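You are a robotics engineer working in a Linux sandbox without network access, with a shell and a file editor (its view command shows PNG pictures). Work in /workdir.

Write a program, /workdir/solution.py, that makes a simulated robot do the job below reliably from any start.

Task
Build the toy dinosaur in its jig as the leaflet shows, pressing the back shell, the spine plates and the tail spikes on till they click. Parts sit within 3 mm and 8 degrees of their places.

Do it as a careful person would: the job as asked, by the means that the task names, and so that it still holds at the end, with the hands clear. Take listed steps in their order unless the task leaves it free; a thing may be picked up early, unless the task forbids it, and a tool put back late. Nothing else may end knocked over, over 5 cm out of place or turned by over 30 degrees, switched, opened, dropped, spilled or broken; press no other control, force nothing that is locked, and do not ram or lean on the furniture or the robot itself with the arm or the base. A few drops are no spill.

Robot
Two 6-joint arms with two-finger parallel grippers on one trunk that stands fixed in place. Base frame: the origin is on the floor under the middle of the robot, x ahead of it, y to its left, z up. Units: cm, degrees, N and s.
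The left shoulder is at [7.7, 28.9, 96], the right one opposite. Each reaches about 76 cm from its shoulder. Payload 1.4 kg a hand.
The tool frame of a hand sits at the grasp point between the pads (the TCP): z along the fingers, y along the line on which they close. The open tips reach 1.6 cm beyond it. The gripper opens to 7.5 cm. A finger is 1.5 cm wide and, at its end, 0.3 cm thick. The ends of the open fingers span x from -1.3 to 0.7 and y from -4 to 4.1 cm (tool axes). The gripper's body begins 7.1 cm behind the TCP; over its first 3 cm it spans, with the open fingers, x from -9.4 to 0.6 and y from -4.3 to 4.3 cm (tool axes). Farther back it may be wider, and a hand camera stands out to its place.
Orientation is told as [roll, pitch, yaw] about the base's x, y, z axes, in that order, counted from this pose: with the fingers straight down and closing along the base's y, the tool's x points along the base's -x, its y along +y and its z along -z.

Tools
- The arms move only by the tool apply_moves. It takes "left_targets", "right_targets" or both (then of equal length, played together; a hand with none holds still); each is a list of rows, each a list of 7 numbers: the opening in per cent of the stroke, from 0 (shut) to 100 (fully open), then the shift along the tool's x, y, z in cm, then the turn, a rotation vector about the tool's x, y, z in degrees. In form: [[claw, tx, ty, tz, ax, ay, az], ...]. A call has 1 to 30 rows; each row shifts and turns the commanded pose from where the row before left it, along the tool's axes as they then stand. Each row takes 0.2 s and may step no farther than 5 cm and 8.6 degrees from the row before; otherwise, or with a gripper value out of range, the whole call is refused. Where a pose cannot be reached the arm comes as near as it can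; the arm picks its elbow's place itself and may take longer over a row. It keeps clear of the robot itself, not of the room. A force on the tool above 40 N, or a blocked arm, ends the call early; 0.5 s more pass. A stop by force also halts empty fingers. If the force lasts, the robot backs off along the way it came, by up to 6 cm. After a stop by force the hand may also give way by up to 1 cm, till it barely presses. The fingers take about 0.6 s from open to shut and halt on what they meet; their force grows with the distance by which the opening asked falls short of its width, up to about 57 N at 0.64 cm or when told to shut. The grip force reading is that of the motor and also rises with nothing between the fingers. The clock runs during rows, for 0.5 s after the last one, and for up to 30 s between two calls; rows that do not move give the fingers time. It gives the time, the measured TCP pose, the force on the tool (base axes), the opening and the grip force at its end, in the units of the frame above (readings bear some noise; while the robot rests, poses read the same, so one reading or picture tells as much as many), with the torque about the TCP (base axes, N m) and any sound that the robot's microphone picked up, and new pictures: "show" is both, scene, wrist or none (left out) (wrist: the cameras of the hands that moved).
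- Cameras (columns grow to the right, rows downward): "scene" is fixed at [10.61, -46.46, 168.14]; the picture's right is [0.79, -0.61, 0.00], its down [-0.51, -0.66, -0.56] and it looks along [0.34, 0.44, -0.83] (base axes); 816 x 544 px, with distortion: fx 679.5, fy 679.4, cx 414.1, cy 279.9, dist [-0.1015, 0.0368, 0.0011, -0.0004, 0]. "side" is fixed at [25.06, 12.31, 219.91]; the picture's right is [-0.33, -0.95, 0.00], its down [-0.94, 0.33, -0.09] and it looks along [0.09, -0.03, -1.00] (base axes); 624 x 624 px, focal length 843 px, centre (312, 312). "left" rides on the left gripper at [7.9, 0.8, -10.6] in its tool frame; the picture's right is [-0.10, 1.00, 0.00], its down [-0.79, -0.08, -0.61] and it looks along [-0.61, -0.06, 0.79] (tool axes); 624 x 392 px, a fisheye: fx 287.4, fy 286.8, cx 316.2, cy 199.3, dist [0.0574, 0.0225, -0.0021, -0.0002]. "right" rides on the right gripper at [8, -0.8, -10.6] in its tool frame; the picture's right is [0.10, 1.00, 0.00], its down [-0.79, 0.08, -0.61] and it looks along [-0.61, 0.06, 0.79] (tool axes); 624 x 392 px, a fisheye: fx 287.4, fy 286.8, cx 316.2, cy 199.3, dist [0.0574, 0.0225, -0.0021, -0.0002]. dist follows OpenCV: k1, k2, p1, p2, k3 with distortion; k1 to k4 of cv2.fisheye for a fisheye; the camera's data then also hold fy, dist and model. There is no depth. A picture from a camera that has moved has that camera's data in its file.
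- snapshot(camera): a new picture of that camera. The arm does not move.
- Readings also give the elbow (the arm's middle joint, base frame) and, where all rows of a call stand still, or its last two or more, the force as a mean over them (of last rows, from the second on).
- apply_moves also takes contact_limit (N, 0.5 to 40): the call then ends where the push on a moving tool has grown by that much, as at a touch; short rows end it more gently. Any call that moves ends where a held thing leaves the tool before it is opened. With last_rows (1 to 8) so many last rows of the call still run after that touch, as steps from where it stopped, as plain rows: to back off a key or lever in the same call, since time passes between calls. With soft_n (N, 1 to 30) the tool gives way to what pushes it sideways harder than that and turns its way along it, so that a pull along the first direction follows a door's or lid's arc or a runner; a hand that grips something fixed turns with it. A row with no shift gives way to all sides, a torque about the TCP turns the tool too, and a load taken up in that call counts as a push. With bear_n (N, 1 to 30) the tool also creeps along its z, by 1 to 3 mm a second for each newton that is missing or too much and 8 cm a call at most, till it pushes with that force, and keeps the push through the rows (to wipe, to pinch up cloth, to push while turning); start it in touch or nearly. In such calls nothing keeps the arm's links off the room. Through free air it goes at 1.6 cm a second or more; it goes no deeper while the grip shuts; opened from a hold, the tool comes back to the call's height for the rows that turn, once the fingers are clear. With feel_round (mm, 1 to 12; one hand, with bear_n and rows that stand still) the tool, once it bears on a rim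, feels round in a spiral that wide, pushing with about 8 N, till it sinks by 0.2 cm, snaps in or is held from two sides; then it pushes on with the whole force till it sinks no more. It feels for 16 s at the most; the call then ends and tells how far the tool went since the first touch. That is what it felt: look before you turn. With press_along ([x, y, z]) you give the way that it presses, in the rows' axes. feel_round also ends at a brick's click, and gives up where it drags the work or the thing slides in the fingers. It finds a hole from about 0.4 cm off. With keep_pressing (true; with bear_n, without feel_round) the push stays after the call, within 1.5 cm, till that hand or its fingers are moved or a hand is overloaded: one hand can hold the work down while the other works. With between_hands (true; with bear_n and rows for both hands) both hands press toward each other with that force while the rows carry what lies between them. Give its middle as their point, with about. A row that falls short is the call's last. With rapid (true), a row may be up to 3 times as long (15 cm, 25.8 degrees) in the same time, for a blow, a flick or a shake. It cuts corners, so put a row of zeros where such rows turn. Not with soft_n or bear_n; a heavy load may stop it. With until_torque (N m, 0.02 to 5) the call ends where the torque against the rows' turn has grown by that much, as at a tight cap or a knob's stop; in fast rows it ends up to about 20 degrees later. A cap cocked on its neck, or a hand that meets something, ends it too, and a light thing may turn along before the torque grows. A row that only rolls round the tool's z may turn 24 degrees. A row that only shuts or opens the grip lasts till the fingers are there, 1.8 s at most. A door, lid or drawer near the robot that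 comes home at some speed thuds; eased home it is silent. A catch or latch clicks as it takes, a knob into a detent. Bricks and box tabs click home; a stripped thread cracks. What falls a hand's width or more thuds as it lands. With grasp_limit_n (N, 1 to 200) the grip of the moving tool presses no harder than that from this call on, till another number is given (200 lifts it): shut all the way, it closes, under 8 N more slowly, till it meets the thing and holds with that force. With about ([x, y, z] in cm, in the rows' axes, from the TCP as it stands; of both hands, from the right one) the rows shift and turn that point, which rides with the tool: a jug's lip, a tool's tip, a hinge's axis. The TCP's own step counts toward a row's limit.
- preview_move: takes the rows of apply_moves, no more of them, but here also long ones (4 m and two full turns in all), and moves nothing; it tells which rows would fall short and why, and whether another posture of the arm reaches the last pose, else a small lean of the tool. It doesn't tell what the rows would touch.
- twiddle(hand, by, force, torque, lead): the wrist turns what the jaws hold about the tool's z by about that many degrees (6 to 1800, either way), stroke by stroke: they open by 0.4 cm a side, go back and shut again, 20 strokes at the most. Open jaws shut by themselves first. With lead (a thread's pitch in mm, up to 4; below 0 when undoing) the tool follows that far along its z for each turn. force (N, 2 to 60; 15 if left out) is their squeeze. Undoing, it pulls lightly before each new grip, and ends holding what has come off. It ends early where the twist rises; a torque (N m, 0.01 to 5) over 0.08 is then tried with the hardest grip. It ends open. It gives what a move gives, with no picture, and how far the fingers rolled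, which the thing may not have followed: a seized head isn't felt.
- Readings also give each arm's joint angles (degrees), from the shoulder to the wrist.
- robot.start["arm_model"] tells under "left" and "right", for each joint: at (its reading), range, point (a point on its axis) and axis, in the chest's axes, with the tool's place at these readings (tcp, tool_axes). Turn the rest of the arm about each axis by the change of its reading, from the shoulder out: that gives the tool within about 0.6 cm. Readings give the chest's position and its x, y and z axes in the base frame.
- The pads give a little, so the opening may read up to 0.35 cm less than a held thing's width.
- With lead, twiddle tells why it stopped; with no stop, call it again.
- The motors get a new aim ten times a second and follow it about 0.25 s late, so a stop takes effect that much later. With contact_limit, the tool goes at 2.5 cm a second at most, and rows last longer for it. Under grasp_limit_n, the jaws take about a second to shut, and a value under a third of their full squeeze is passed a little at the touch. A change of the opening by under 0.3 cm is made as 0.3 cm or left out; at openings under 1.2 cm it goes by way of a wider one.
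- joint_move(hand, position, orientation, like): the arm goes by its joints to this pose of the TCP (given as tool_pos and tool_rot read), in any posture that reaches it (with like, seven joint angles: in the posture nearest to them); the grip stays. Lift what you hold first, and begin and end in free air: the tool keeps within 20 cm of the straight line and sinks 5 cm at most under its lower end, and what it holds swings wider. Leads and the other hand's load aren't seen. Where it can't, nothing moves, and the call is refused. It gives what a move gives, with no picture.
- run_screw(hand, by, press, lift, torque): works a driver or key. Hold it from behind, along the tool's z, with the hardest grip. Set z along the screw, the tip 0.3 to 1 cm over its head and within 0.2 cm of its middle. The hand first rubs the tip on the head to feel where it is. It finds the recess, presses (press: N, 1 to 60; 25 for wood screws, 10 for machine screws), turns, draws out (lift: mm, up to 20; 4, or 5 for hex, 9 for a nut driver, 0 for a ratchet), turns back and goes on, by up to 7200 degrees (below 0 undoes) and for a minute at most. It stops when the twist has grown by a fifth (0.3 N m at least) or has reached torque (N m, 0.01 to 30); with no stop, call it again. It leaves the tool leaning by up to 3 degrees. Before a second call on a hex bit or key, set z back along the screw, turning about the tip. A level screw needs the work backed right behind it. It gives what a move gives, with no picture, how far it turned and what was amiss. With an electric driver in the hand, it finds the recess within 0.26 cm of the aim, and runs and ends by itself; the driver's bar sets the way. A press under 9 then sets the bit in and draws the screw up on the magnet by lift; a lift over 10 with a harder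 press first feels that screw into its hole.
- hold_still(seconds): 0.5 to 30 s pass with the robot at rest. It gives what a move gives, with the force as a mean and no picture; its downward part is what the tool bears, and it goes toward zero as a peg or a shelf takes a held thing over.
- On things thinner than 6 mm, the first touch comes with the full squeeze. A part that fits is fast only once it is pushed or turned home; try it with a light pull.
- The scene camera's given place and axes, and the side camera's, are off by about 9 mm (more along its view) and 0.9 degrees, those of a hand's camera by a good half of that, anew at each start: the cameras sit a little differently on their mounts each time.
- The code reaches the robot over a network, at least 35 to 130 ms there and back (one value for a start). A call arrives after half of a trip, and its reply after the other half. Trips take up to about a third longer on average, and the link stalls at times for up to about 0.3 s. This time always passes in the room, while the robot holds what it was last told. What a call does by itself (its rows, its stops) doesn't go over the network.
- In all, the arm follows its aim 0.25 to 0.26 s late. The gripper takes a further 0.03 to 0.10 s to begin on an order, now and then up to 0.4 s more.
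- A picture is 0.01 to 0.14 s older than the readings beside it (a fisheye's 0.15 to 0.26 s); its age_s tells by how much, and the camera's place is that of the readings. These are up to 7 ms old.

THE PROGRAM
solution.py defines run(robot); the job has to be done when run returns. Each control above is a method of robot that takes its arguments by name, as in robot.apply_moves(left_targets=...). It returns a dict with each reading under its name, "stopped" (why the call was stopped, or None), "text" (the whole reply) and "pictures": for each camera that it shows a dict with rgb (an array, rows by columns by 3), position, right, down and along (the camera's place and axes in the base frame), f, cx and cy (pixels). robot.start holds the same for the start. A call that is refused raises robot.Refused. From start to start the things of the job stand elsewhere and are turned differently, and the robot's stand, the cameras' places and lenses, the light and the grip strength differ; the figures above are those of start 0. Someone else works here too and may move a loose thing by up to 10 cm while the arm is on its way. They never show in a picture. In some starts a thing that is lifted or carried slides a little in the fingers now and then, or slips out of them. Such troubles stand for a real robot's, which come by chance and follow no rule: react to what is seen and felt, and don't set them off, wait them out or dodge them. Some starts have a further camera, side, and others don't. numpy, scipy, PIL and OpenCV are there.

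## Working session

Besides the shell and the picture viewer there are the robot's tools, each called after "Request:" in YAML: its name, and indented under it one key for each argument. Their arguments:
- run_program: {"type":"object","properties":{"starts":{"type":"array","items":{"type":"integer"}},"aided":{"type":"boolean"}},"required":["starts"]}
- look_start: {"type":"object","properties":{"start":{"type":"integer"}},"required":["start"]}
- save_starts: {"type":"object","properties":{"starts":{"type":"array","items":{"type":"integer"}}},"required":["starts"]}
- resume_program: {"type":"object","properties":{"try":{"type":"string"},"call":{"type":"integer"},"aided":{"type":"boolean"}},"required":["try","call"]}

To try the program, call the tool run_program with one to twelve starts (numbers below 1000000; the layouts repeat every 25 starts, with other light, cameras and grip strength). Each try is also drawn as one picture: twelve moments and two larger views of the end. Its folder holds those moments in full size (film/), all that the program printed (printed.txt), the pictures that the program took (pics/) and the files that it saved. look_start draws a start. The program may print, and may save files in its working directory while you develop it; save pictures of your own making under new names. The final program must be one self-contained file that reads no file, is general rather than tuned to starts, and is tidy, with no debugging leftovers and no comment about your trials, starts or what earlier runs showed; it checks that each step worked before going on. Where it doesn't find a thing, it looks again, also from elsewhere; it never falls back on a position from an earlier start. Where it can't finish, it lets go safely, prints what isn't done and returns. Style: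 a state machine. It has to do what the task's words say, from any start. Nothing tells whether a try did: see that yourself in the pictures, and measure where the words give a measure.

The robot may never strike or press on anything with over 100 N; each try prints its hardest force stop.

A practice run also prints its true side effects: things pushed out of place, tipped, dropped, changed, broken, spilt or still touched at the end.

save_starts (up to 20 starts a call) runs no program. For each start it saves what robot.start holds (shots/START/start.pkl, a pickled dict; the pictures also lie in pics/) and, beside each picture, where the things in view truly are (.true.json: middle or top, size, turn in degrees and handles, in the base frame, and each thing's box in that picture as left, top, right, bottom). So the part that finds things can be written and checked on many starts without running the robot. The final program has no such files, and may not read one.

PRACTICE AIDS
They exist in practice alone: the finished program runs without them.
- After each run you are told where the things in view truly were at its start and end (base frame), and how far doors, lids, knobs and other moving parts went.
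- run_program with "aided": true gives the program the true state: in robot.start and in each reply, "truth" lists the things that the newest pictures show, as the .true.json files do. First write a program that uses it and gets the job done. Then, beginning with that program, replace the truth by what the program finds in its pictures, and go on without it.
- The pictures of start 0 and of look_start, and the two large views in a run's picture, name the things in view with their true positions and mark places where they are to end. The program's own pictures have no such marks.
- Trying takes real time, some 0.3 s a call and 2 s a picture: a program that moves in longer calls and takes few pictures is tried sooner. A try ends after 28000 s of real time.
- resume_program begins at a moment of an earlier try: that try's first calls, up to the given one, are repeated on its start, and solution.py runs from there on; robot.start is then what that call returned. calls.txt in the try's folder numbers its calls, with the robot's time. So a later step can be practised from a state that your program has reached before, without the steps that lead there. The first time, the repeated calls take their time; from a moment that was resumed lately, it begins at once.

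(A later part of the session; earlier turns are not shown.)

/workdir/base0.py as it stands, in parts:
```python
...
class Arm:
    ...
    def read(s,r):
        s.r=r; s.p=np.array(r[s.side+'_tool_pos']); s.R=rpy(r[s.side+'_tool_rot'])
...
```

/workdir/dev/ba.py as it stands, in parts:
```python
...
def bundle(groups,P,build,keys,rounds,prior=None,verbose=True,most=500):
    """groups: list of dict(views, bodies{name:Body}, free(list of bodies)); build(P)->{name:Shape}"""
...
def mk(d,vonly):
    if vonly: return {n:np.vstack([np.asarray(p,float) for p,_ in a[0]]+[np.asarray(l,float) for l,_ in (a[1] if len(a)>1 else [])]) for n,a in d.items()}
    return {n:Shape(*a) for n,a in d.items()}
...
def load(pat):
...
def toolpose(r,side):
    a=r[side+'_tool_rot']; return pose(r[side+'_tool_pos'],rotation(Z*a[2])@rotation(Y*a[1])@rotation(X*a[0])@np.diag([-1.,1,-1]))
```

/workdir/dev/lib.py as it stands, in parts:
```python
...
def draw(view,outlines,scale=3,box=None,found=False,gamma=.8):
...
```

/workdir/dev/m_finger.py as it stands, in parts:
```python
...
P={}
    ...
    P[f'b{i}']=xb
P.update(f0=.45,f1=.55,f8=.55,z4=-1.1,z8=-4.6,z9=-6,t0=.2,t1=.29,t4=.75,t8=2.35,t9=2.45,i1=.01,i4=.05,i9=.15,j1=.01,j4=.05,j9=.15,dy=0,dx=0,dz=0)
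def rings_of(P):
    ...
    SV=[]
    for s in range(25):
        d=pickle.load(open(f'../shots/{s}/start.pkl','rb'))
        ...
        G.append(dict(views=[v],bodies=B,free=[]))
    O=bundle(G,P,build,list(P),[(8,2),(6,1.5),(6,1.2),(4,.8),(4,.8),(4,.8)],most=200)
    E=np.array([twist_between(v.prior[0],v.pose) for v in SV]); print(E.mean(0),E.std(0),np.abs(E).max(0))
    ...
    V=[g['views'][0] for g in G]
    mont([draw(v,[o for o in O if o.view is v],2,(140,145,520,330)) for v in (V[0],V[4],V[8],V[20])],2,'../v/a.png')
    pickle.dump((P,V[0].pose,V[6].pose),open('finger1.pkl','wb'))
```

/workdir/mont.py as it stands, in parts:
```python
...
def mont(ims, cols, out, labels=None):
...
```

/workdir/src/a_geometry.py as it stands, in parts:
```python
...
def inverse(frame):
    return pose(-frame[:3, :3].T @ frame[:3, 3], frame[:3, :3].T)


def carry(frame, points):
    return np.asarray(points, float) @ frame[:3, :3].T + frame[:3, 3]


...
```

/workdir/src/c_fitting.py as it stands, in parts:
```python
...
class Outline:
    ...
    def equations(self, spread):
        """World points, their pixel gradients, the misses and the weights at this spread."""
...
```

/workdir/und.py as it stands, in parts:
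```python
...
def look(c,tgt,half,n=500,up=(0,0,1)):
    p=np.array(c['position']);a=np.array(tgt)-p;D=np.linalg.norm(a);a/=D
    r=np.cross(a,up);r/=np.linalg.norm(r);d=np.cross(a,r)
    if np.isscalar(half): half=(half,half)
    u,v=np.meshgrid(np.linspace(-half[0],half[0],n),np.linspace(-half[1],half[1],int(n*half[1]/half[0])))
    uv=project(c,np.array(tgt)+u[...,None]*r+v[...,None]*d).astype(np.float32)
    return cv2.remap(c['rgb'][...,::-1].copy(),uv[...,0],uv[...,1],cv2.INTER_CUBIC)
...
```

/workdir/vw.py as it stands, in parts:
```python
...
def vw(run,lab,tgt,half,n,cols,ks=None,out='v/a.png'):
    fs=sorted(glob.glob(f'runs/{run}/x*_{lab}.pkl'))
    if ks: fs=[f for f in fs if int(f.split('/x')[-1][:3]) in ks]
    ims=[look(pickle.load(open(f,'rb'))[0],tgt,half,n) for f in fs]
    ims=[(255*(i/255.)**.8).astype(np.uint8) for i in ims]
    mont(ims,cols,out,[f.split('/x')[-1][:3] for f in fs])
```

```bash
cd /workdir && cat dev/m_static.py kin0.py base0.py ex_common.py mkex.sh mont.py und.py vw.py; ls runs; ls runs/006_start7 | head -60
```

```text
from ba import *
P=dict(mx0=-16.5,mx1=14.5,my0=-46,my1=38,bx0=-5.3,bx1=5.3,by0=-18.5,by1=15.5,bz=.8,cx=2.5,cy=6.6,cz=3.5,
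 hx=1.55,hy0=11,hy1=13.3,hz=3.7,hr=.4,hw=.3,tx=2.05,ty0=-17,ty1=-13.8,tz=4,tr=.4,tw=.3,
 l1x0=-4.8,l1x1=-3.4,l1y0=10,l1y1=14,l2x0=-4.8,l2x1=-3.4,l2y0=-17.5,l2y1=-13.5,l3x0=-16,l3x1=-14.5,l3y0=-45,l3y1=-36,
 rx0=3.7,rx1=11.8,ry0=-41.8,ry1=-23.2,rz=1.2,sx0=-2.5,sx1=.5,sy0=-40.5,sy1=-24.5,sz=1.2,shx=-1,shy=-32.5,shp=4,shr=.22)
def build(P,vonly=False):
    p=type('p',(),P)
    jig=[(box(-p.cx,p.cx,-p.cy,p.cy,p.bz,p.cz),WHITE),(box(p.bx0,p.bx1,p.by0,p.by1,0,p.bz),BLUE),
      (box(-p.hx,p.hx,p.hy0,p.hy1,p.bz,p.hz),WHITE),(box(-p.tx,p.tx,p.ty0,p.ty1,p.bz,p.tz),WHITE)]
    for s in (1,-1):
        jig+=[(box(s*p.hx,s*(p.hx-p.hw),p.hy0,p.hy1,p.hz,p.hz+p.hr),WHITE),(box(s*p.tx,s*(p.tx-p.tw),p.ty0,p.ty1,p.tz,p.tz+p.tr),WHITE)]
    jig+=[(box(p.l1x0,p.l1x1,p.l1y0,p.l1y1,p.bz,p.bz+.01),WHITE),(box(p.l2x0,p.l2x1,p.l2y0,p.l2y1,p.bz,p.bz+.01),WHITE)]
    mat=[(box(p.mx0,p.mx1,p.my0,p.my1,-.8,0),MAT),(box(p.l3x0,p.l3x1,p.l3y0,p.l3y1,0,.01),WHITE)]
    racks=[(box(p.rx0,p.rx1,p.ry0,p.ry1,0,p.rz),WHITE),(box(p.sx0,p.sx1,p.sy0,p.sy1,0,p.sz),WHITE)]
    holes=[(circle((p.shx,p.shy+k*p.shp,p.sz),p.shr),Z) for k in (-1.5,-.5,.5,1.5)]
    return mk(dict(jig=(jig,),mat=(mat,),racks=(racks,holes)),vonly)
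if __name__=='__main__':
    V=load('007_start11/x*wide.pkl')
    V2=load('006_start11/x*jig*.pkl')+load('006_start11/x*rack.pkl')+load('007_start11/x*spikeA.pkl')[::2]
    for v in V2: v.balance=[w.balance for w in V if w.side==v.side][0]
    S=build(P); B=[Body(S[n],pose((36,9,72.8)),n) for n in S]
    for v in V:
        coarse(v,B,B); fit([(v,b) for b in B],[v],B,(20,10))
    G=[dict(views=V,bodies=B,free=[])]
    O=bundle(G,P,build,list(P),[(14,3),(10,2),(6,1.2),(4,.8)])
    mont([draw(v,[o for o in O if o.view is v],1,(0,0,624,392)) for v in V[::4]+V[-1:]],2,'../v/a.png')
    pickle.dump((P,{v.name:v.pose for v in V}),open('static1.pkl','wb'))
import numpy as np, pickle
from scipy.spatial.transform import Rotation as Rot
from base0 import rpy,to_rpy
class Kin:
    def __init__(s,start,side):
        m=start['arm_model'][side]; k=[0,1,3,4,5,6]
        s.at=np.array(m['at'])[k]; s.lo,s.hi=np.array(m['range'])[k].T
        s.pt=np.array(m['point'])[k]+np.array(start['chest position']); s.ax=np.array(m['axis'])[k]
        s.ax/=np.linalg.norm(s.ax,axis=1)[:,None]
        s.tcp=np.array(m['tcp'])+np.array(start['chest position']); s.R=np.array(m['tool_axes']).T
    def fk(s,q):
        R=np.eye(3);t=np.zeros(3);P=[];A=[]
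        for i in range(6):
            P.append(R@s.pt[i]+t);A.append(R@s.ax[i])
            Q=Rot.from_rotvec(s.ax[i]*np.radians(q[i]-s.at[i])).as_matrix()
            t=R@(s.pt[i]-Q@s.pt[i])+t;R=R@Q
        return R@s.tcp+t,R@s.R,np.array(P),np.array(A)
    def ik(s,p,R,q=None):
        q=(s.at if q is None else q).copy()
        for it in range(60):
            t,Q,P,A=s.fk(q)
            e=np.r_[p-t,20*Rot.from_matrix(R@Q.T).as_rotvec()]
            if np.linalg.norm(e)<.01:break
            J=np.vstack([np.cross(A,t-P).T,20*A.T])
            d=np.degrees(np.linalg.solve(J.T@J+.5*np.eye(6),J.T@e))
            q=np.clip(q+d*min(1,20/np.abs(d).max()),s.lo,s.hi)
        return q,np.linalg.norm(e)
if __name__=='__main__':
    np.set_printoptions(precision=2,suppress=True,linewidth=150)
    st=pickle.load(open('shots/0/start.pkl','rb'))
    for side in ('left','right'):
        K=Kin(st,side)
        t,R,P,A=K.fk([0,0,90,90,90,0]);print(t,to_rpy(R));print(P);print(A)
    K=Kin(st,'left')
    print(K.fk([-8.2, 14.2, 88.5, 77.2, 90.2, -8.1])[0])
    for z in (74,80,88):
     for pitch,roll,yaw in ((0,0,0),(0,0,90),(0,0,-90),(-15,0,0),(-30,0,0),(-45,0,0),(15,0,0)):
        ok=[x for x in np.arange(10,85,1.) if K.ik(np.array([x,30,z]),rpy([roll,pitch,yaw]))[1]<.05]
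        print(z,pitch,yaw,min(ok),max(ok),K.ik(np.array([max(ok),30,z]),rpy([roll,pitch,yaw]))[0])
import numpy as np, cv2, pickle
from scipy.spatial.transform import Rotation as Rot
R0=np.diag([-1.,1,-1])
def rpy(r): return Rot.from_euler('xyz',r,degrees=True).as_matrix()@R0
def to_rpy(R): return Rot.from_matrix(R@R0).as_euler('xyz',degrees=True)
class Arm:
    def __init__(s,robot,side):
        s.robot=robot; s.side=side; s.read(robot.start); s.cp=s.p.copy(); s.cR=s.R.copy(); s.claw=100
    def read(s,r):
        s.r=r; s.p=np.array(r[s.side+'_tool_pos']); s.R=rpy(r[s.side+'_tool_rot'])
    def go(s,p,R,claw=None,step=3.,rest=1,**kw):
        if claw is not None: s.claw=claw
        p=np.array(p,float)
        rv=Rot.from_matrix(s.cR.T@R).as_rotvec()
        n=int(max(1,np.ceil(np.linalg.norm(p-s.cp)/step),np.ceil(np.degrees(np.linalg.norm(rv))/7.5)))
        rows=[];Rk=s.cR
        for k in range(n):
            rows.append([s.claw,*(Rk.T@(p-s.cp)/n),*np.degrees(rv/n)]); Rk=Rk@Rot.from_rotvec(rv/n).as_matrix()
        rows+=[[s.claw,0,0,0,0,0,0]]*rest
        rows=[[float(x) for x in r] for r in rows]
        while rows:
            k2=dict(kw)
            if len(rows)>30: k2.pop('show',None)
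            r=s.robot.apply_moves(**{s.side+'_targets':rows[:30]},**k2); rows=rows[30:]
        s.cp=p;s.cR=R;s.read(r)
        print(s.side,'cmd',p.round(2),to_rpy(R).round(1),'got',s.p,r[s.side+'_tool_rot'],'F',r[s.side+'_wrist_force'],'w',r[s.side+'_width'],'t',r['time'],r['stopped'])
        return r
import contextlib,io
class Arm2(Arm):
    def __init__(s,robot,side):
        super().__init__(robot,side); s.K=Kin(robot.start,side)
        s.cam=np.array([7.9,0.8 if side=='left' else -0.8,-10.6])
    def go(s,*a,**k):
        with open('log.txt','a') as f, contextlib.redirect_stdout(f): return super().go(*a,**k)
    def ok(s,p,R):
        q,e=s.K.ik(np.array(p,float),R,np.array([0,40,70,60,90,0.])); return e<.05 and q[2]>15
    def reach(s,p,R):
        n=8;rv=Rot.from_matrix(s.cR.T@R).as_rotvec();rows=[];Rk=s.cR
        for k in range(n):
            rows.append([float(x) for x in [s.claw,*(Rk.T@(p-s.cp)/n),*np.degrees(rv/n)]]); Rk=Rk@Rot.from_rotvec(rv/n).as_matrix()
        return 'every row' in s.robot.preview_move(**{s.side+'_targets':rows})['text']
    def jump(s,p,R):
        try: r=s.robot.joint_move(hand=s.side,position=[float(x) for x in p],orientation=[float(x) for x in to_rpy(R)])
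        except s.robot.Refused as e: return False
        s.cp=np.array(p,float);s.cR=R;s.read(r);return True
    def view(s,tgt,yaw,pitch,dist,up=15,zmin=80.,label='',roll=0):
        R=rpy([roll,pitch,yaw]); a=np.radians(37.7-up)
        d=R@np.array([-np.sin(a),0,np.cos(a)])
        while True:
            p=np.array(tgt)-d*dist-R@s.cam
            if p[2]>=zmin and (p+R@s.cam)[2]>=zmin+2 and (p+R@np.array([-9.4,0,-7]))[2]>zmin+1: break
            dist+=.25
        if not s.ok(p,R): return
        if np.linalg.norm(p-s.cp)>12 and s.cp[2]<85:
            if s.reach(np.r_[s.cp[:2],86],s.cR): s.go(np.r_[s.cp[:2],86],s.cR,rest=0)
        if not s.reach(p,R):
            if s.cp[2]<86 and s.reach(np.r_[s.cp[:2],86],s.cR): s.go(np.r_[s.cp[:2],86],s.cR,rest=0)
            if s.cp[2]<85 or not s.jump(np.r_[p[:2],max(p[2],86)],R) or not s.reach(p,R): return
        r=s.go(p,R,show='wrist',rest=2); s.save(r,label)
    n=0
    def save(s,r,label,side=None):
        pic=r['pictures'][side or s.side]; Arm2.n+=1
        pickle.dump((pic,{k:v for k,v in r.items() if k not in('pictures','text')}),open(f'x{Arm2.n:03d}_{label}.pkl','wb'))
cat base0.py > solution.py; sed -n '/^class Kin/,/^if __name__/p' kin0.py | head -n -1 >> solution.py; cat ex_common.py >> solution.py; cat >> solution.py
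import sys, cv2, numpy as np
def mont(ims, cols, out, labels=None):
    h=max(i.shape[0] for i in ims); w=max(i.shape[1] for i in ims)
    rows=(len(ims)+cols-1)//cols
    M=np.zeros((rows*h,cols*w,3),np.uint8)
    for k,i in enumerate(ims):
        r,c=divmod(k,cols); M[r*h:r*h+i.shape[0],c*w:c*w+i.shape[1]]=i
        if labels: cv2.putText(M,str(labels[k]),(c*w+4,r*h+16),0,0.55,(0,255,255),1,cv2.LINE_AA)
    cv2.imwrite(out,M)
import numpy as np, cv2, pickle
def project(c,P):
    X=(np.asarray(P,float)-c['position'])@np.array([c['right'],c['down'],c['along']]).T
    r=np.hypot(X[...,0],X[...,1]);th=np.arctan2(r,X[...,2]);k=c['dist']
    td=th*(1+k[0]*th**2+k[1]*th**4+k[2]*th**6+k[3]*th**8)/np.maximum(r,1e-9)
    return np.stack([c['f']*X[...,0]*td+c['cx'],c['fy']*X[...,1]*td+c['cy']],-1)
def look(c,tgt,half,n=500,up=(0,0,1)):
    p=np.array(c['position']);a=np.array(tgt)-p;D=np.linalg.norm(a);a/=D
    r=np.cross(a,up);r/=np.linalg.norm(r);d=np.cross(a,r)
    if np.isscalar(half): half=(half,half)
    u,v=np.meshgrid(np.linspace(-half[0],half[0],n),np.linspace(-half[1],half[1],int(n*half[1]/half[0])))
    uv=project(c,np.array(tgt)+u[...,None]*r+v[...,None]*d).astype(np.float32)
    return cv2.remap(c['rgb'][...,::-1].copy(),uv[...,0],uv[...,1],cv2.INTER_CUBIC)
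def top(c,x0,x1,y0,y1,z,res=10,grid=5):
    X,Y=np.meshgrid(np.arange(x1,x0,-1/res),np.arange(y1,y0,-1/res),indexing='ij')
    uv=project(c,np.stack([X,Y,X*0+z],-1)).astype(np.float32)
    im=cv2.remap(c['rgb'][...,::-1].copy(),uv[...,0],uv[...,1],cv2.INTER_CUBIC)
    if grid:
        for x in np.arange(np.ceil(x0/grid)*grid,x1,grid):
            r=int((x1-x)*res); cv2.putText(im,'%g'%x,(0,r+4),0,.4,(0,255,255))
            for y in np.arange(np.ceil(y0/grid)*grid,y1,grid):
                cv2.circle(im,(int((y1-y)*res),r),1,(0,0,255),-1)
        for y in np.arange(np.ceil(y0/grid)*grid,y1,grid): cv2.putText(im,'%g'%y,(int((y1-y)*res)-8,12),0,.4,(0,255,255))
    return im
from mont import *; from und import *
import glob,sys
def vw(run,lab,tgt,half,n,cols,ks=None,out='v/a.png'):
    fs=sorted(glob.glob(f'runs/{run}/x*_{lab}.pkl'))
    if ks: fs=[f for f in fs if int(f.split('/x')[-1][:3]) in ks]
    ims=[look(pickle.load(open(f,'rb'))[0],tgt,half,n) for f in fs]
    ims=[(255*(i/255.)**.8).astype(np.uint8) for i in ims]
    mont(ims,cols,out,[f.split('/x')[-1][:3] for f in fs])
003_start0
004_start20
005_start20
006_start11
006_start7
007_start11
calls.txt
film
film.png
log.txt
pics
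printed.txt
solution.py
x001_leg.pkl
x002_leg.pkl
x003_leg.pkl
x004_leg.pkl
x005_leg.pkl
x006_leg.pkl
x007_leg.pkl
x008_leg.pkl
x009_leg.pkl
x010_leg.pkl
x011_leg.pkl
x012_leg.pkl
x013_leg.pkl
x014_leg.pkl
x015_belly.pkl
x016_belly.pkl
x017_belly.pkl
x018_belly.pkl
x019_belly.pkl
x020_belly.pkl
x021_belly.pkl
x022_belly.pkl
x023_belly.pkl
x024_belly.pkl
x025_belly.pkl
x026_head.pkl
x027_head.pkl
x028_head.pkl
x029_head.pkl
x030_head.pkl
x031_head.pkl
x032_head.pkl
x033_head.pkl
x034_head.pkl
x035_head.pkl
x036_head.pkl
x037_head.pkl
x038_head.pkl
x039_tail.pkl
x040_tail.pkl
x041_tail.pkl
x042_tail.pkl
x043_tail.pkl
x044_tail.pkl
x045_tail.pkl
x046_tail.pkl
x047_tail.pkl
x048_tail.pkl
```

View /workdir/start0/pics/000_scene.png

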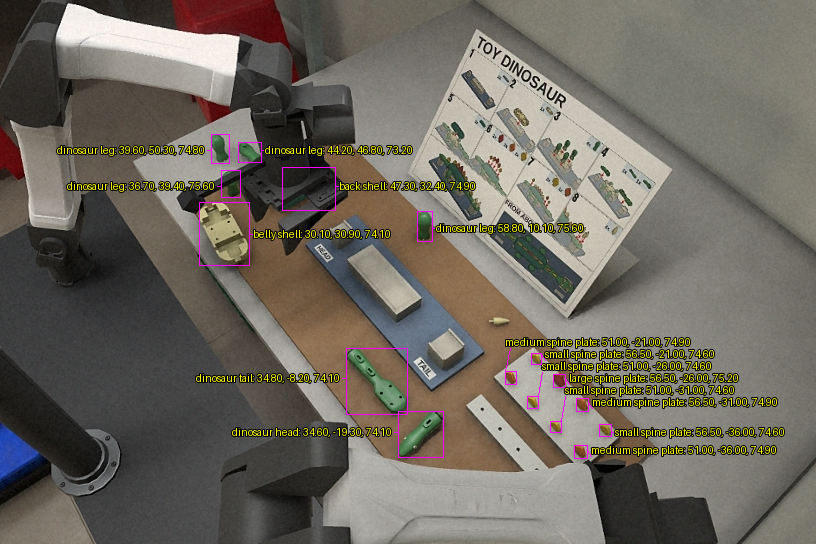

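```bash
cd /workdir/dev && python3 - <<'E'
import re
s=open('m_finger.py').read()
s=s.replace("P.update(f0=.45,","P.update(b0=-.42,f0=.33,").replace("t0=.2,","t0=.22,").replace("i1=.01,i4=.05,","i1=.0,i4=.0,").replace("j1=.01,j4=.05","j1=.0,j4=.0")
s=s.replace("O=bundle(G,P,build,list(P),","O=bundle(G,P,build,[k for k in P if k not in ('b0','t0','i1','j1','i4','j4','dx','dz')],")
open('m_finger.py','w').write(s)
E
time python3 m_finger.py
```

```text
reach 8 rms 0.635 support 0.789
reach 6 rms 0.543 support 0.775
reach 6 rms 0.508 support 0.754
reach 4 rms 0.415 support 0.700
reach 4 rms 0.433 support 0.689
reach 4 rms 0.450 support 0.656
b1 -0.131(0.04), b2 -0.798(0.03), b3 -1.442(0.03), b4 -1.907(0.03), b5 -2.777(0.03), b6 -3.657(0.03), b7 -4.524(0.05), b8 -5.778(0.07), b9 -9.486(0.16), f0 -0.503(0.04), f1 0.926(0.03), f8 0.850(0.03), z4 -0.775, z8 -4.448, z9 -6.328, t1 0.329, t4 0.659, t8 2.235, t9 2.769, i9 0.471, j9 0.426, dy 0.048
[ 0.469 -0.004  0.022 -0.072 -0.432 -0.023] [0.501 0.375 0.553 0.477 0.265 0.431] [1.337 0.975 1.563 1.162 1.128 0.908]
[array([ 1.071,  0.031, -0.471,  0.035, -1.161,  0.402]), array([ 0.46 , -0.412,  0.355, -0.298, -0.858, -0.079])]
real	0m5.911s
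user	0m5.713s
sys	0m0.144s
```

View /workdir/v/a.png

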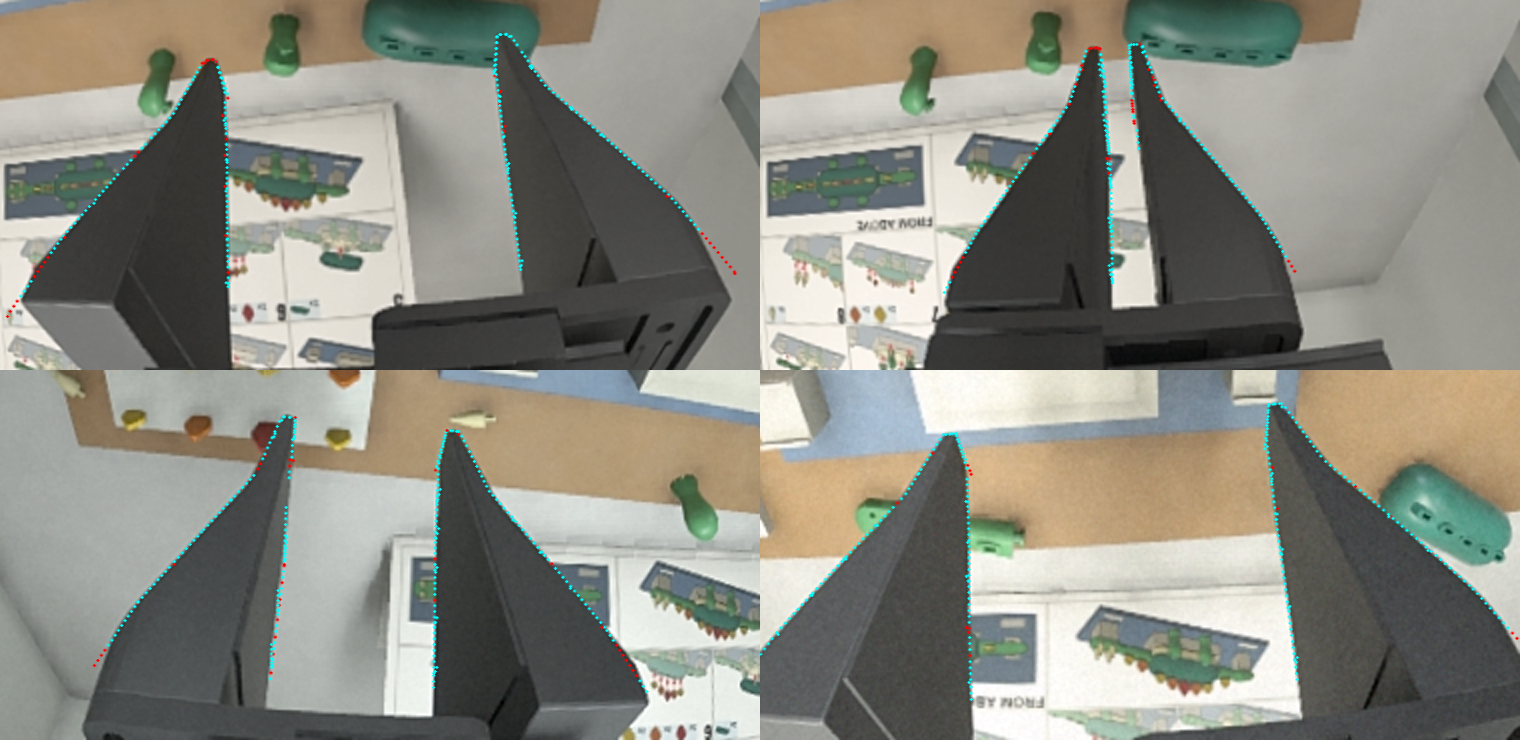

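```bash
cd /workdir/dev && python3 - <<'E'
from ba import *
from und import look
fs=sorted(glob.glob('../runs/007_start11/x*grip.pkl'))
ims=[]
for f in fs:
    p,r=pickle.load(open(f,'rb')); T=toolpose(r,'right')
    print(f[-12:],carry(inverse(T),p['position']))
    ims.append((255*(look(p,carry(T,(-.5,0,-.5)),4.5,380)/255.)**.6).astype(np.uint8))
mont(ims,4,'../v/a.png',[f[-12:-9] for f in fs])
E
```

```text
050_grip.pkl [-4.902 27.205 -6.402]
051_grip.pkl [ -5.491  25.167 -16.687]
052_grip.pkl [-14.91  -22.748  -6.468]
053_grip.pkl [12.335 23.877 -6.436]
054_grip.pkl [ 11.675  22.458 -17.445]
```

View /workdir/v/a.png

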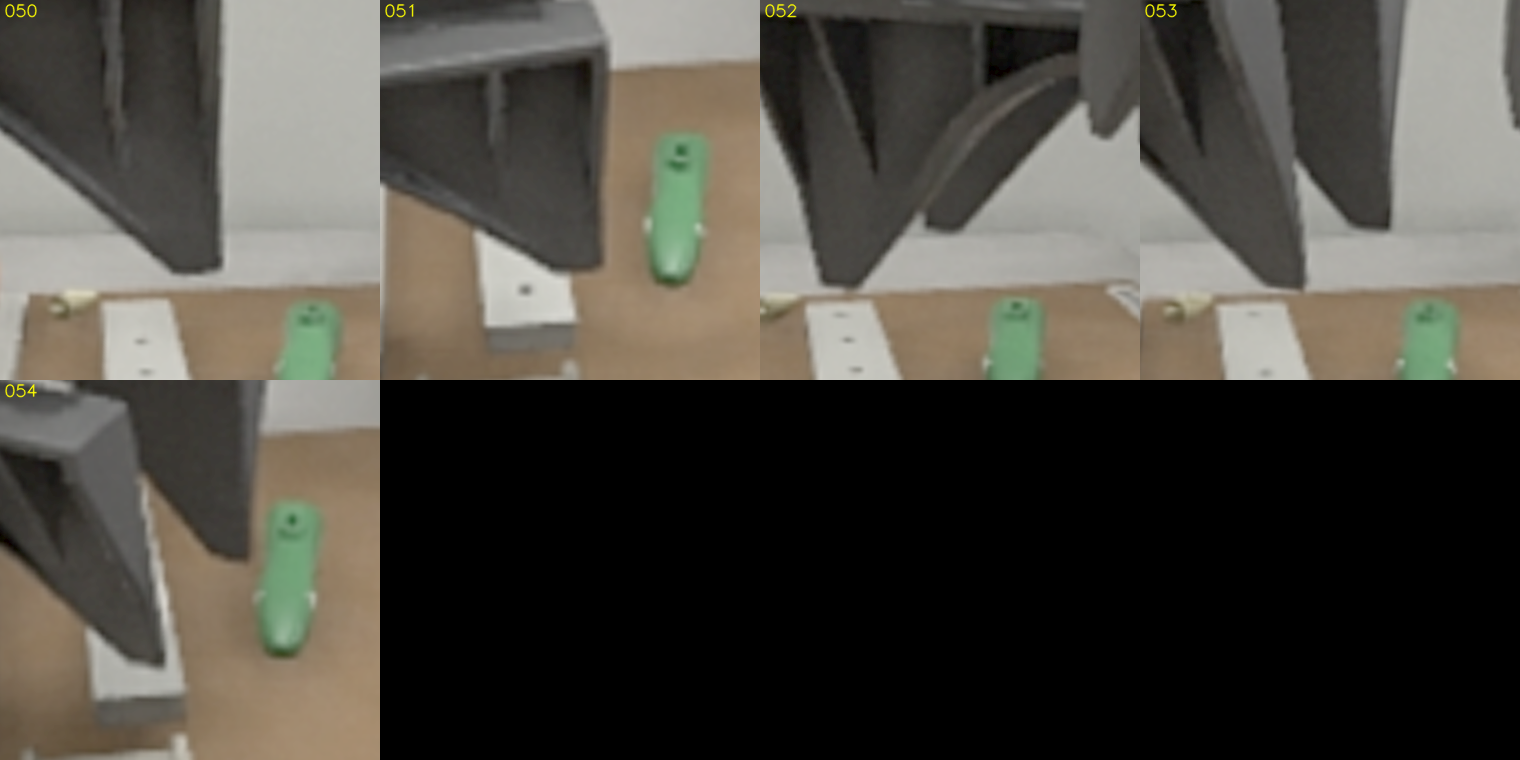

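```bash
cd /workdir/dev && python3 - <<'E'
s=open('m_finger.py').read()
a=s.index('ZS=['); b=s.index('PALM=')
s=s[:a]+'''P={}
for i,xb in enumerate([-.45,-1.2,-1.8,-2.35,-3.2,-4.1,-4.9,-6,-9.3]): P[f'b{i}']=xb
P.update(f0=.55,f3=.58,f8=.6,z3=-.9,z7=-4.6,z8=-6,t0=.26,t3=.72,t7=2.3,t8=2.55,i8=.4,j8=.4,dy=0,dx=0,dz=0)
def rings_of(P):
    z3,z7=P['z3'],P['z7']
    zs=[*np.linspace(1.6,z3,4),*np.linspace(z3,z7,5)[1:],P['z8']]
    def f(z,ks,vs): return np.interp(-z,[-zs[k] for k in ks],[P.get(v,0) for v in vs])
    rings=[]
    for i,z in enumerate(zs):
        xf=f(z,(0,3,8),('f0','f3','f8')); t=f(z,(0,3,7,8),('t0','t3','t7','t8'))
        rings.append(np.array([(xf,f(z,(3,8),('i3','i8')),z),(xf,t,z),(P[f'b{i}'],t,z),(P[f'b{i}'],f(z,(3,8),('j3','j8')),z)]))
    return rings
def build(P,vonly=False):
    rings=rings_of(P)
    pcs=[np.vstack(rings[i:i+2]) for i in range(8)]
    return mk(dict(fa=([(p,DARK) for p in pcs],),fb=([(p*[1,-1,1]+[P['dx'],P['dy'],P['dz']],DARK) for p in pcs],)),vonly)
'''+s[b:]
s=s.replace("('b0','t0','i1','j1','i4','j4','dx','dz')","('dx','dz')")
s=s.replace("mont([draw(v,[o for o in O if o.view is v],2,(140,145,520,330)) for v in (V[0],V[4],V[8],V[20])],2,'../v/a.png')","mont([draw(v,[o for o in O if o.view is v],4,(220,150,410,240)) for v in (V[0],V[4],V[8],V[20])]+[draw(v,[o for o in O if o.view is v],380) for v in V[-2:]],2,'../v/a.png')")
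open('m_finger.py','w').write(s)
E
time python3 m_finger.py
```

```text
reach 8 rms 0.610 support 0.794
reach 6 rms 0.562 support 0.773
reach 6 rms 0.518 support 0.749
reach 4 rms 0.441 support 0.693
reach 4 rms 0.447 support 0.687
reach 4 rms 0.458 support 0.680
b0 -0.454(0.04), b1 -1.034(0.04), b2 -1.595(0.04), b3 -2.032(0.04), b4 -2.985(0.04), b5 -3.964(0.04), b6 -4.917(0.05), b7 -6.348(0.06), b8 -9.661(0.13), f0 0.542(0.04), f3 0.221(0.04), f8 0.629(0.04), z3 -0.256, z7 -4.257, z8 -5.477, t0 0.324, t3 0.828, t7 2.147, t8 2.470, i8 0.423, j8 0.415, dy 0.078
[ 0.069  0.021  0.174 -0.055 -0.443  0.013] [0.487 0.327 0.551 0.347 0.261 0.258] [1.549 0.954 1.464 0.968 1.124 0.615]
[array([ 0.529,  0.036, -0.413,  0.004, -0.263,  0.374]), array([-0.032, -0.39 ,  0.421, -0.256, -0.18 , -0.059])]
real	0m5.735s
user	0m5.627s
sys	0m0.100s
```

View /workdir/v/a.png

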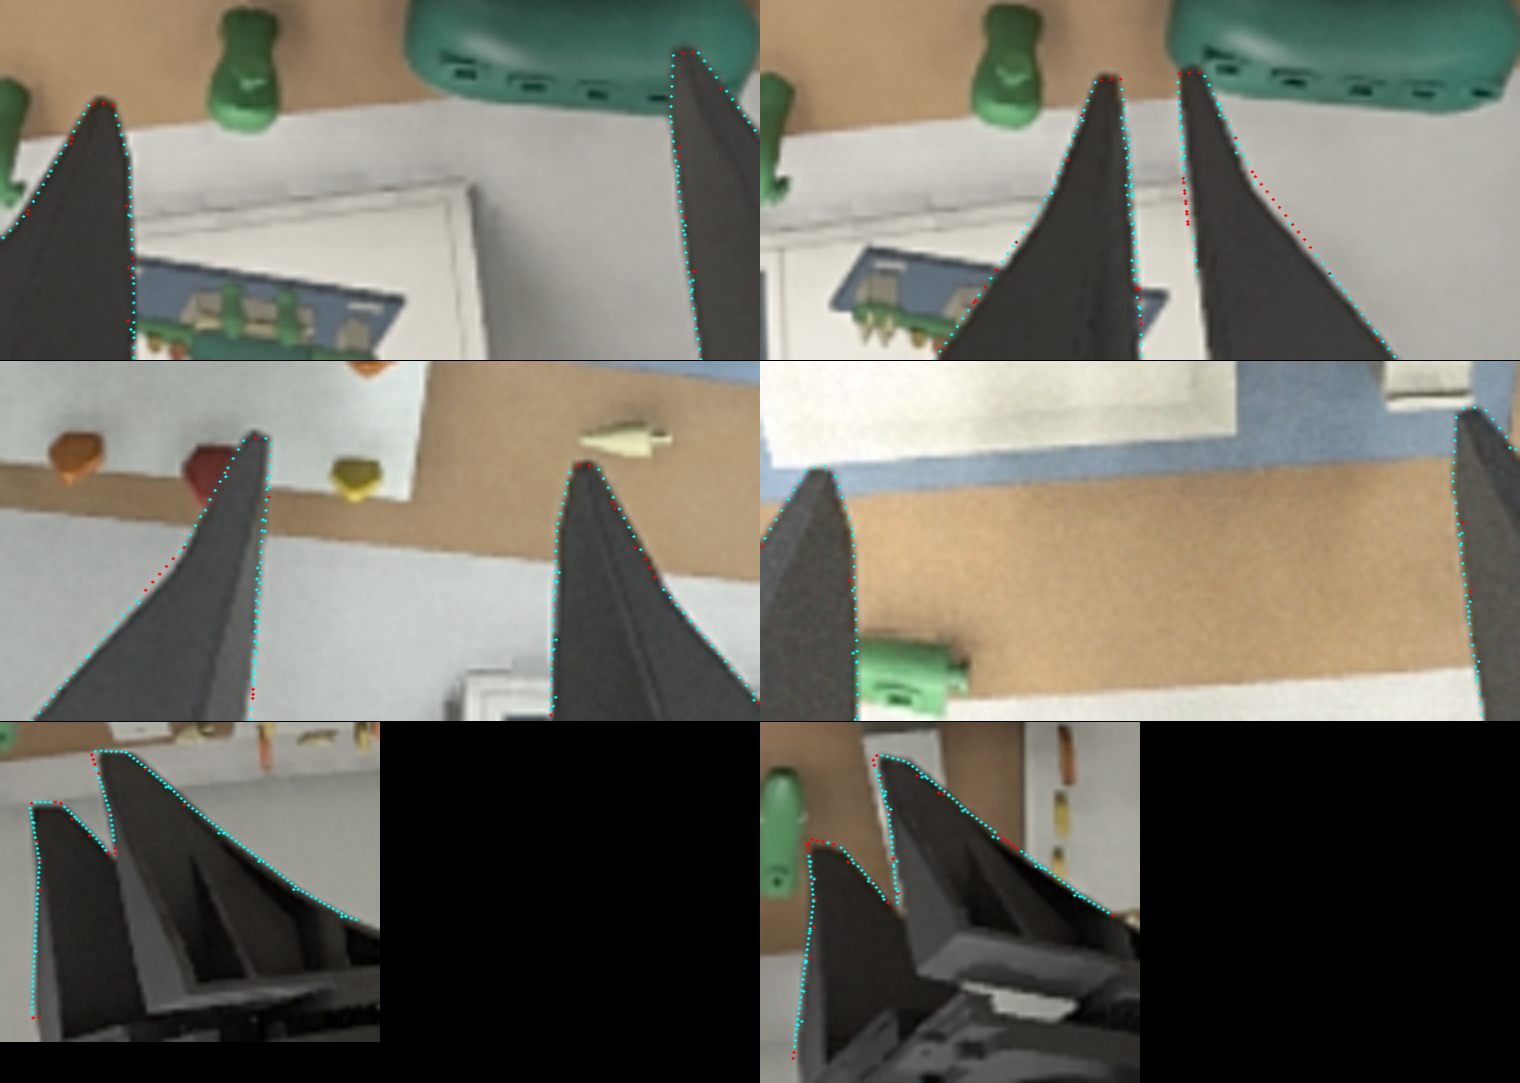

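```bash
cd /workdir/dev && python3 - <<'E'
s=open('m_finger.py').read()
s=s.replace("f0=.55,f3=.58,f8=.6,","f0=.55,f8=.6,z0=1.6,").replace("xf=f(z,(0,3,8),('f0','f3','f8'))","xf=f(z,(0,8),('f0','f8'))").replace("np.linspace(1.6,z3,4)","np.linspace(P['z0'],z3,4)")
s=s.replace("[(8,2),(6,1.5),(6,1.2),(4,.8),(4,.8),(4,.8)],most=200)","[(8,2),(6,1.5),(6,1.5),(6,1.5),(6,1.2),(4,1),(4,1),(4,1)],most=200)")
s=s.replace("for s in range(25):","for s in range(0,25):")
s+='''
    for v in V[:12]:
        R=[]
        for o in O:
            if o.view is v:
                w,g,m,wt=o.equations(1.5); inner=np.abs(o.points[:,1])<.15+np.maximum(0,-o.points[:,2]*.1)
                R+=[np.median(m[inner&(o.points[:,2]>-1)&(o.points[:,2]<1.5)]),np.median(m[inner&(o.points[:,2]<-1)]),np.median(m[~inner&(o.points[:,2]>-1)]),np.median(m[~inner&(o.points[:,2]<-1)])]
        print(v.side,v.r[v.side+'_width'],np.round(R,2))
'''
open('m_finger.py','w').write(s)
E
time python3 m_finger.py 2>/dev/null
```

```text
reach 8 rms 0.637 support 0.790
reach 6 rms 0.585 support 0.771
reach 6 rms 0.606 support 0.766
reach 6 rms 0.616 support 0.765
reach 6 rms 0.573 support 0.736
reach 4 rms 0.533 support 0.708
reach 4 rms 0.542 support 0.702
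reach 4 rms 0.551 support 0.698
b0 -0.286(0.04), b1 -1.043(0.04), b2 -1.661(0.04), b3 -2.143(0.04), b4 -2.984(0.04), b5 -3.846(0.04), b6 -4.678(0.05), b7 -5.921(0.07), b8 -9.404(0.22), f0 0.422(0.04), f8 0.438(0.04), z0 1.566(0.04), z3 -0.553(0.04), z7 -4.230(0.04), z8 -5.881(0.14), t0 0.394, t3 0.667, t7 2.167, t8 2.754(0.05), i8 0.488(0.02), j8 0.379, dy 0.087
[ 0.045  0.023  0.058 -0.057 -0.477 -0.001] [0.497 0.354 0.549 0.452 0.243 0.302] [1.605 0.986 1.513 1.036 1.065 0.709]
[array([ 0.605,  0.051, -0.413,  0.083, -1.009,  0.372]), array([ 0.006, -0.423,  0.421, -0.423, -0.787, -0.155])]
left 7.49 [0.51 0.16 0.22 0.33 0.58 0.62 0.28 0.31]
left 5.62 [ 0.43  0.03  0.09 -0.08  0.39  0.21  0.23 -0.07]
left 3.78 [-0.3  -0.76  0.45  0.3  -0.17 -0.55  0.6   0.05]
left 1.91 [-0.55 -0.92  0.24 -0.04 -0.33 -0.55  0.53 -0.15]
left 0.82 [-0.94 -0.33  0.18 -0.13 -0.44 -0.69  0.53 -0.23]
left 0.0 [  nan  0.3  -1.56 -2.18   nan  1.33 -1.6  -2.16]
right 7.49 [0.39 0.64 0.42 0.25 0.55 0.08 0.08 0.16]
right 5.62 [ 0.51  0.66  0.34  0.07  0.45 -0.07 -0.19 -0.09]
right 3.78 [-0.3  -0.09  0.64  0.29 -0.31 -1.06  0.15  0.21]
right 1.91 [-0.38 -0.14  0.5  -0.08 -0.85 -0.36  0.25 -0.08]
right 0.82 [-0.42 -0.32  0.44 -0.27 -0.7  -0.64  0.34 -0.24]
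right 0.0 [  nan   nan -1.46 -2.4    nan   nan -1.84 -2.67]
real	0m7.209s
user	0m7.068s
sys	0m0.107s
```

```bash
cd /workdir/dev && python3 - <<'E'
s=open('m_finger.py').read()
s=s.replace("i8=.4,j8=.4,","i8=.4,j8=.4,i0=.01,i3=.02,j0=.01,j3=.02,").replace("f(z,(3,8),('i3','i8'))","f(z,(0,3,8),('i0','i3','i8'))").replace("f(z,(3,8),('j3','j8'))","f(z,(0,3,8),('i0','i3','j8'))")
s=s.replace("[:6]\n","[:5]\n").replace("G[6]","G[5]").replace("V[6].pose","V[5].pose").replace("V[:12]","V[:10]").replace("('dx','dz')","('dx','dz','j0','j3')")
open('m_finger.py','w').write(s)
E
time python3 m_finger.py 2>/dev/null
```

```text
reach 8 rms 0.584 support 0.796
reach 6 rms 0.545 support 0.779
reach 6 rms 0.564 support 0.774
reach 6 rms 0.582 support 0.771
reach 6 rms 0.557 support 0.742
reach 4 rms 0.529 support 0.715
reach 4 rms 0.536 support 0.710
reach 4 rms 0.545 support 0.706
b0 -0.405(0.04), b1 -1.056(0.04), b2 -1.603(0.04), b3 -2.008(0.04), b4 -2.936(0.04), b5 -3.902(0.04), b6 -4.726(0.05), b7 -6.016(0.07), b8 -9.420(0.23), f0 0.357(0.04), f8 0.356(0.04), z0 1.688(0.04), z3 -0.498(0.04), z7 -4.132(0.04), z8 -5.975(0.14), t0 0.393(0.04), t3 0.687(0.04), t7 2.180(0.04), t8 2.845(0.06), i8 0.498(0.04), j8 0.475(0.04), i0 0.013(0.04), i3 -0.058(0.04), dy 0.016(0.07)
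[ 0.039 -0.012  0.044 -0.058 -0.411  0.002] [0.5   0.37  0.55  0.503 0.246 0.326] [1.618 1.011 1.537 1.134 0.996 0.65 ]
[array([ 0.624,  0.03 , -0.451,  0.149, -0.948,  0.367]), array([ 0.021, -0.499,  0.402, -0.522, -0.751, -0.245])]
left 7.49 [0.39 0.03 0.28 0.53 0.4  0.52 0.52 0.5 ]
left 5.62 [ 0.42 -0.05 -0.03  0.03  0.25  0.13  0.08  0.03]
left 3.78 [-0.09 -0.75  0.15  0.07 -0.16 -0.57  0.56 -0.01]
left 1.91 [-0.87 -0.63 -0.43 -0.52 -0.2  -0.43  0.27 -0.48]
left 0.82 [-0.91 -0.65 -0.58 -0.76  0.11 -0.49  0.07 -0.75]
right 7.49 [ 0.39  0.52  0.71  0.54  0.43 -0.04 -0.11  0.39]
right 5.62 [ 0.53  0.57  0.46  0.13  0.47 -0.15 -0.36 -0.12]
right 3.78 [-0.24 -0.04  0.64  0.15 -0.34 -0.92 -0.29 -0.04]
right 1.91 [-0.29  0.06  0.15 -0.47 -0.91 -0.83 -0.47 -0.54]
right 0.82 [-0.23 -0.19 -0.07 -0.74 -1.56 -0.89 -0.4  -0.86]
real	0m7.188s
user	0m7.056s
sys	0m0.120s
```

```bash
cd /workdir && python3 -c "
from vw import *
vw('006_start7','leg',(40.6,23,75.6),(3.2,4),300,5)"; python3 -c "
from vw import *
vw('006_start7','belly',(51.5,39.5,74.1),(8.5,5.6),500,3,out='v/b.png')"
```

```text
(no output)
```

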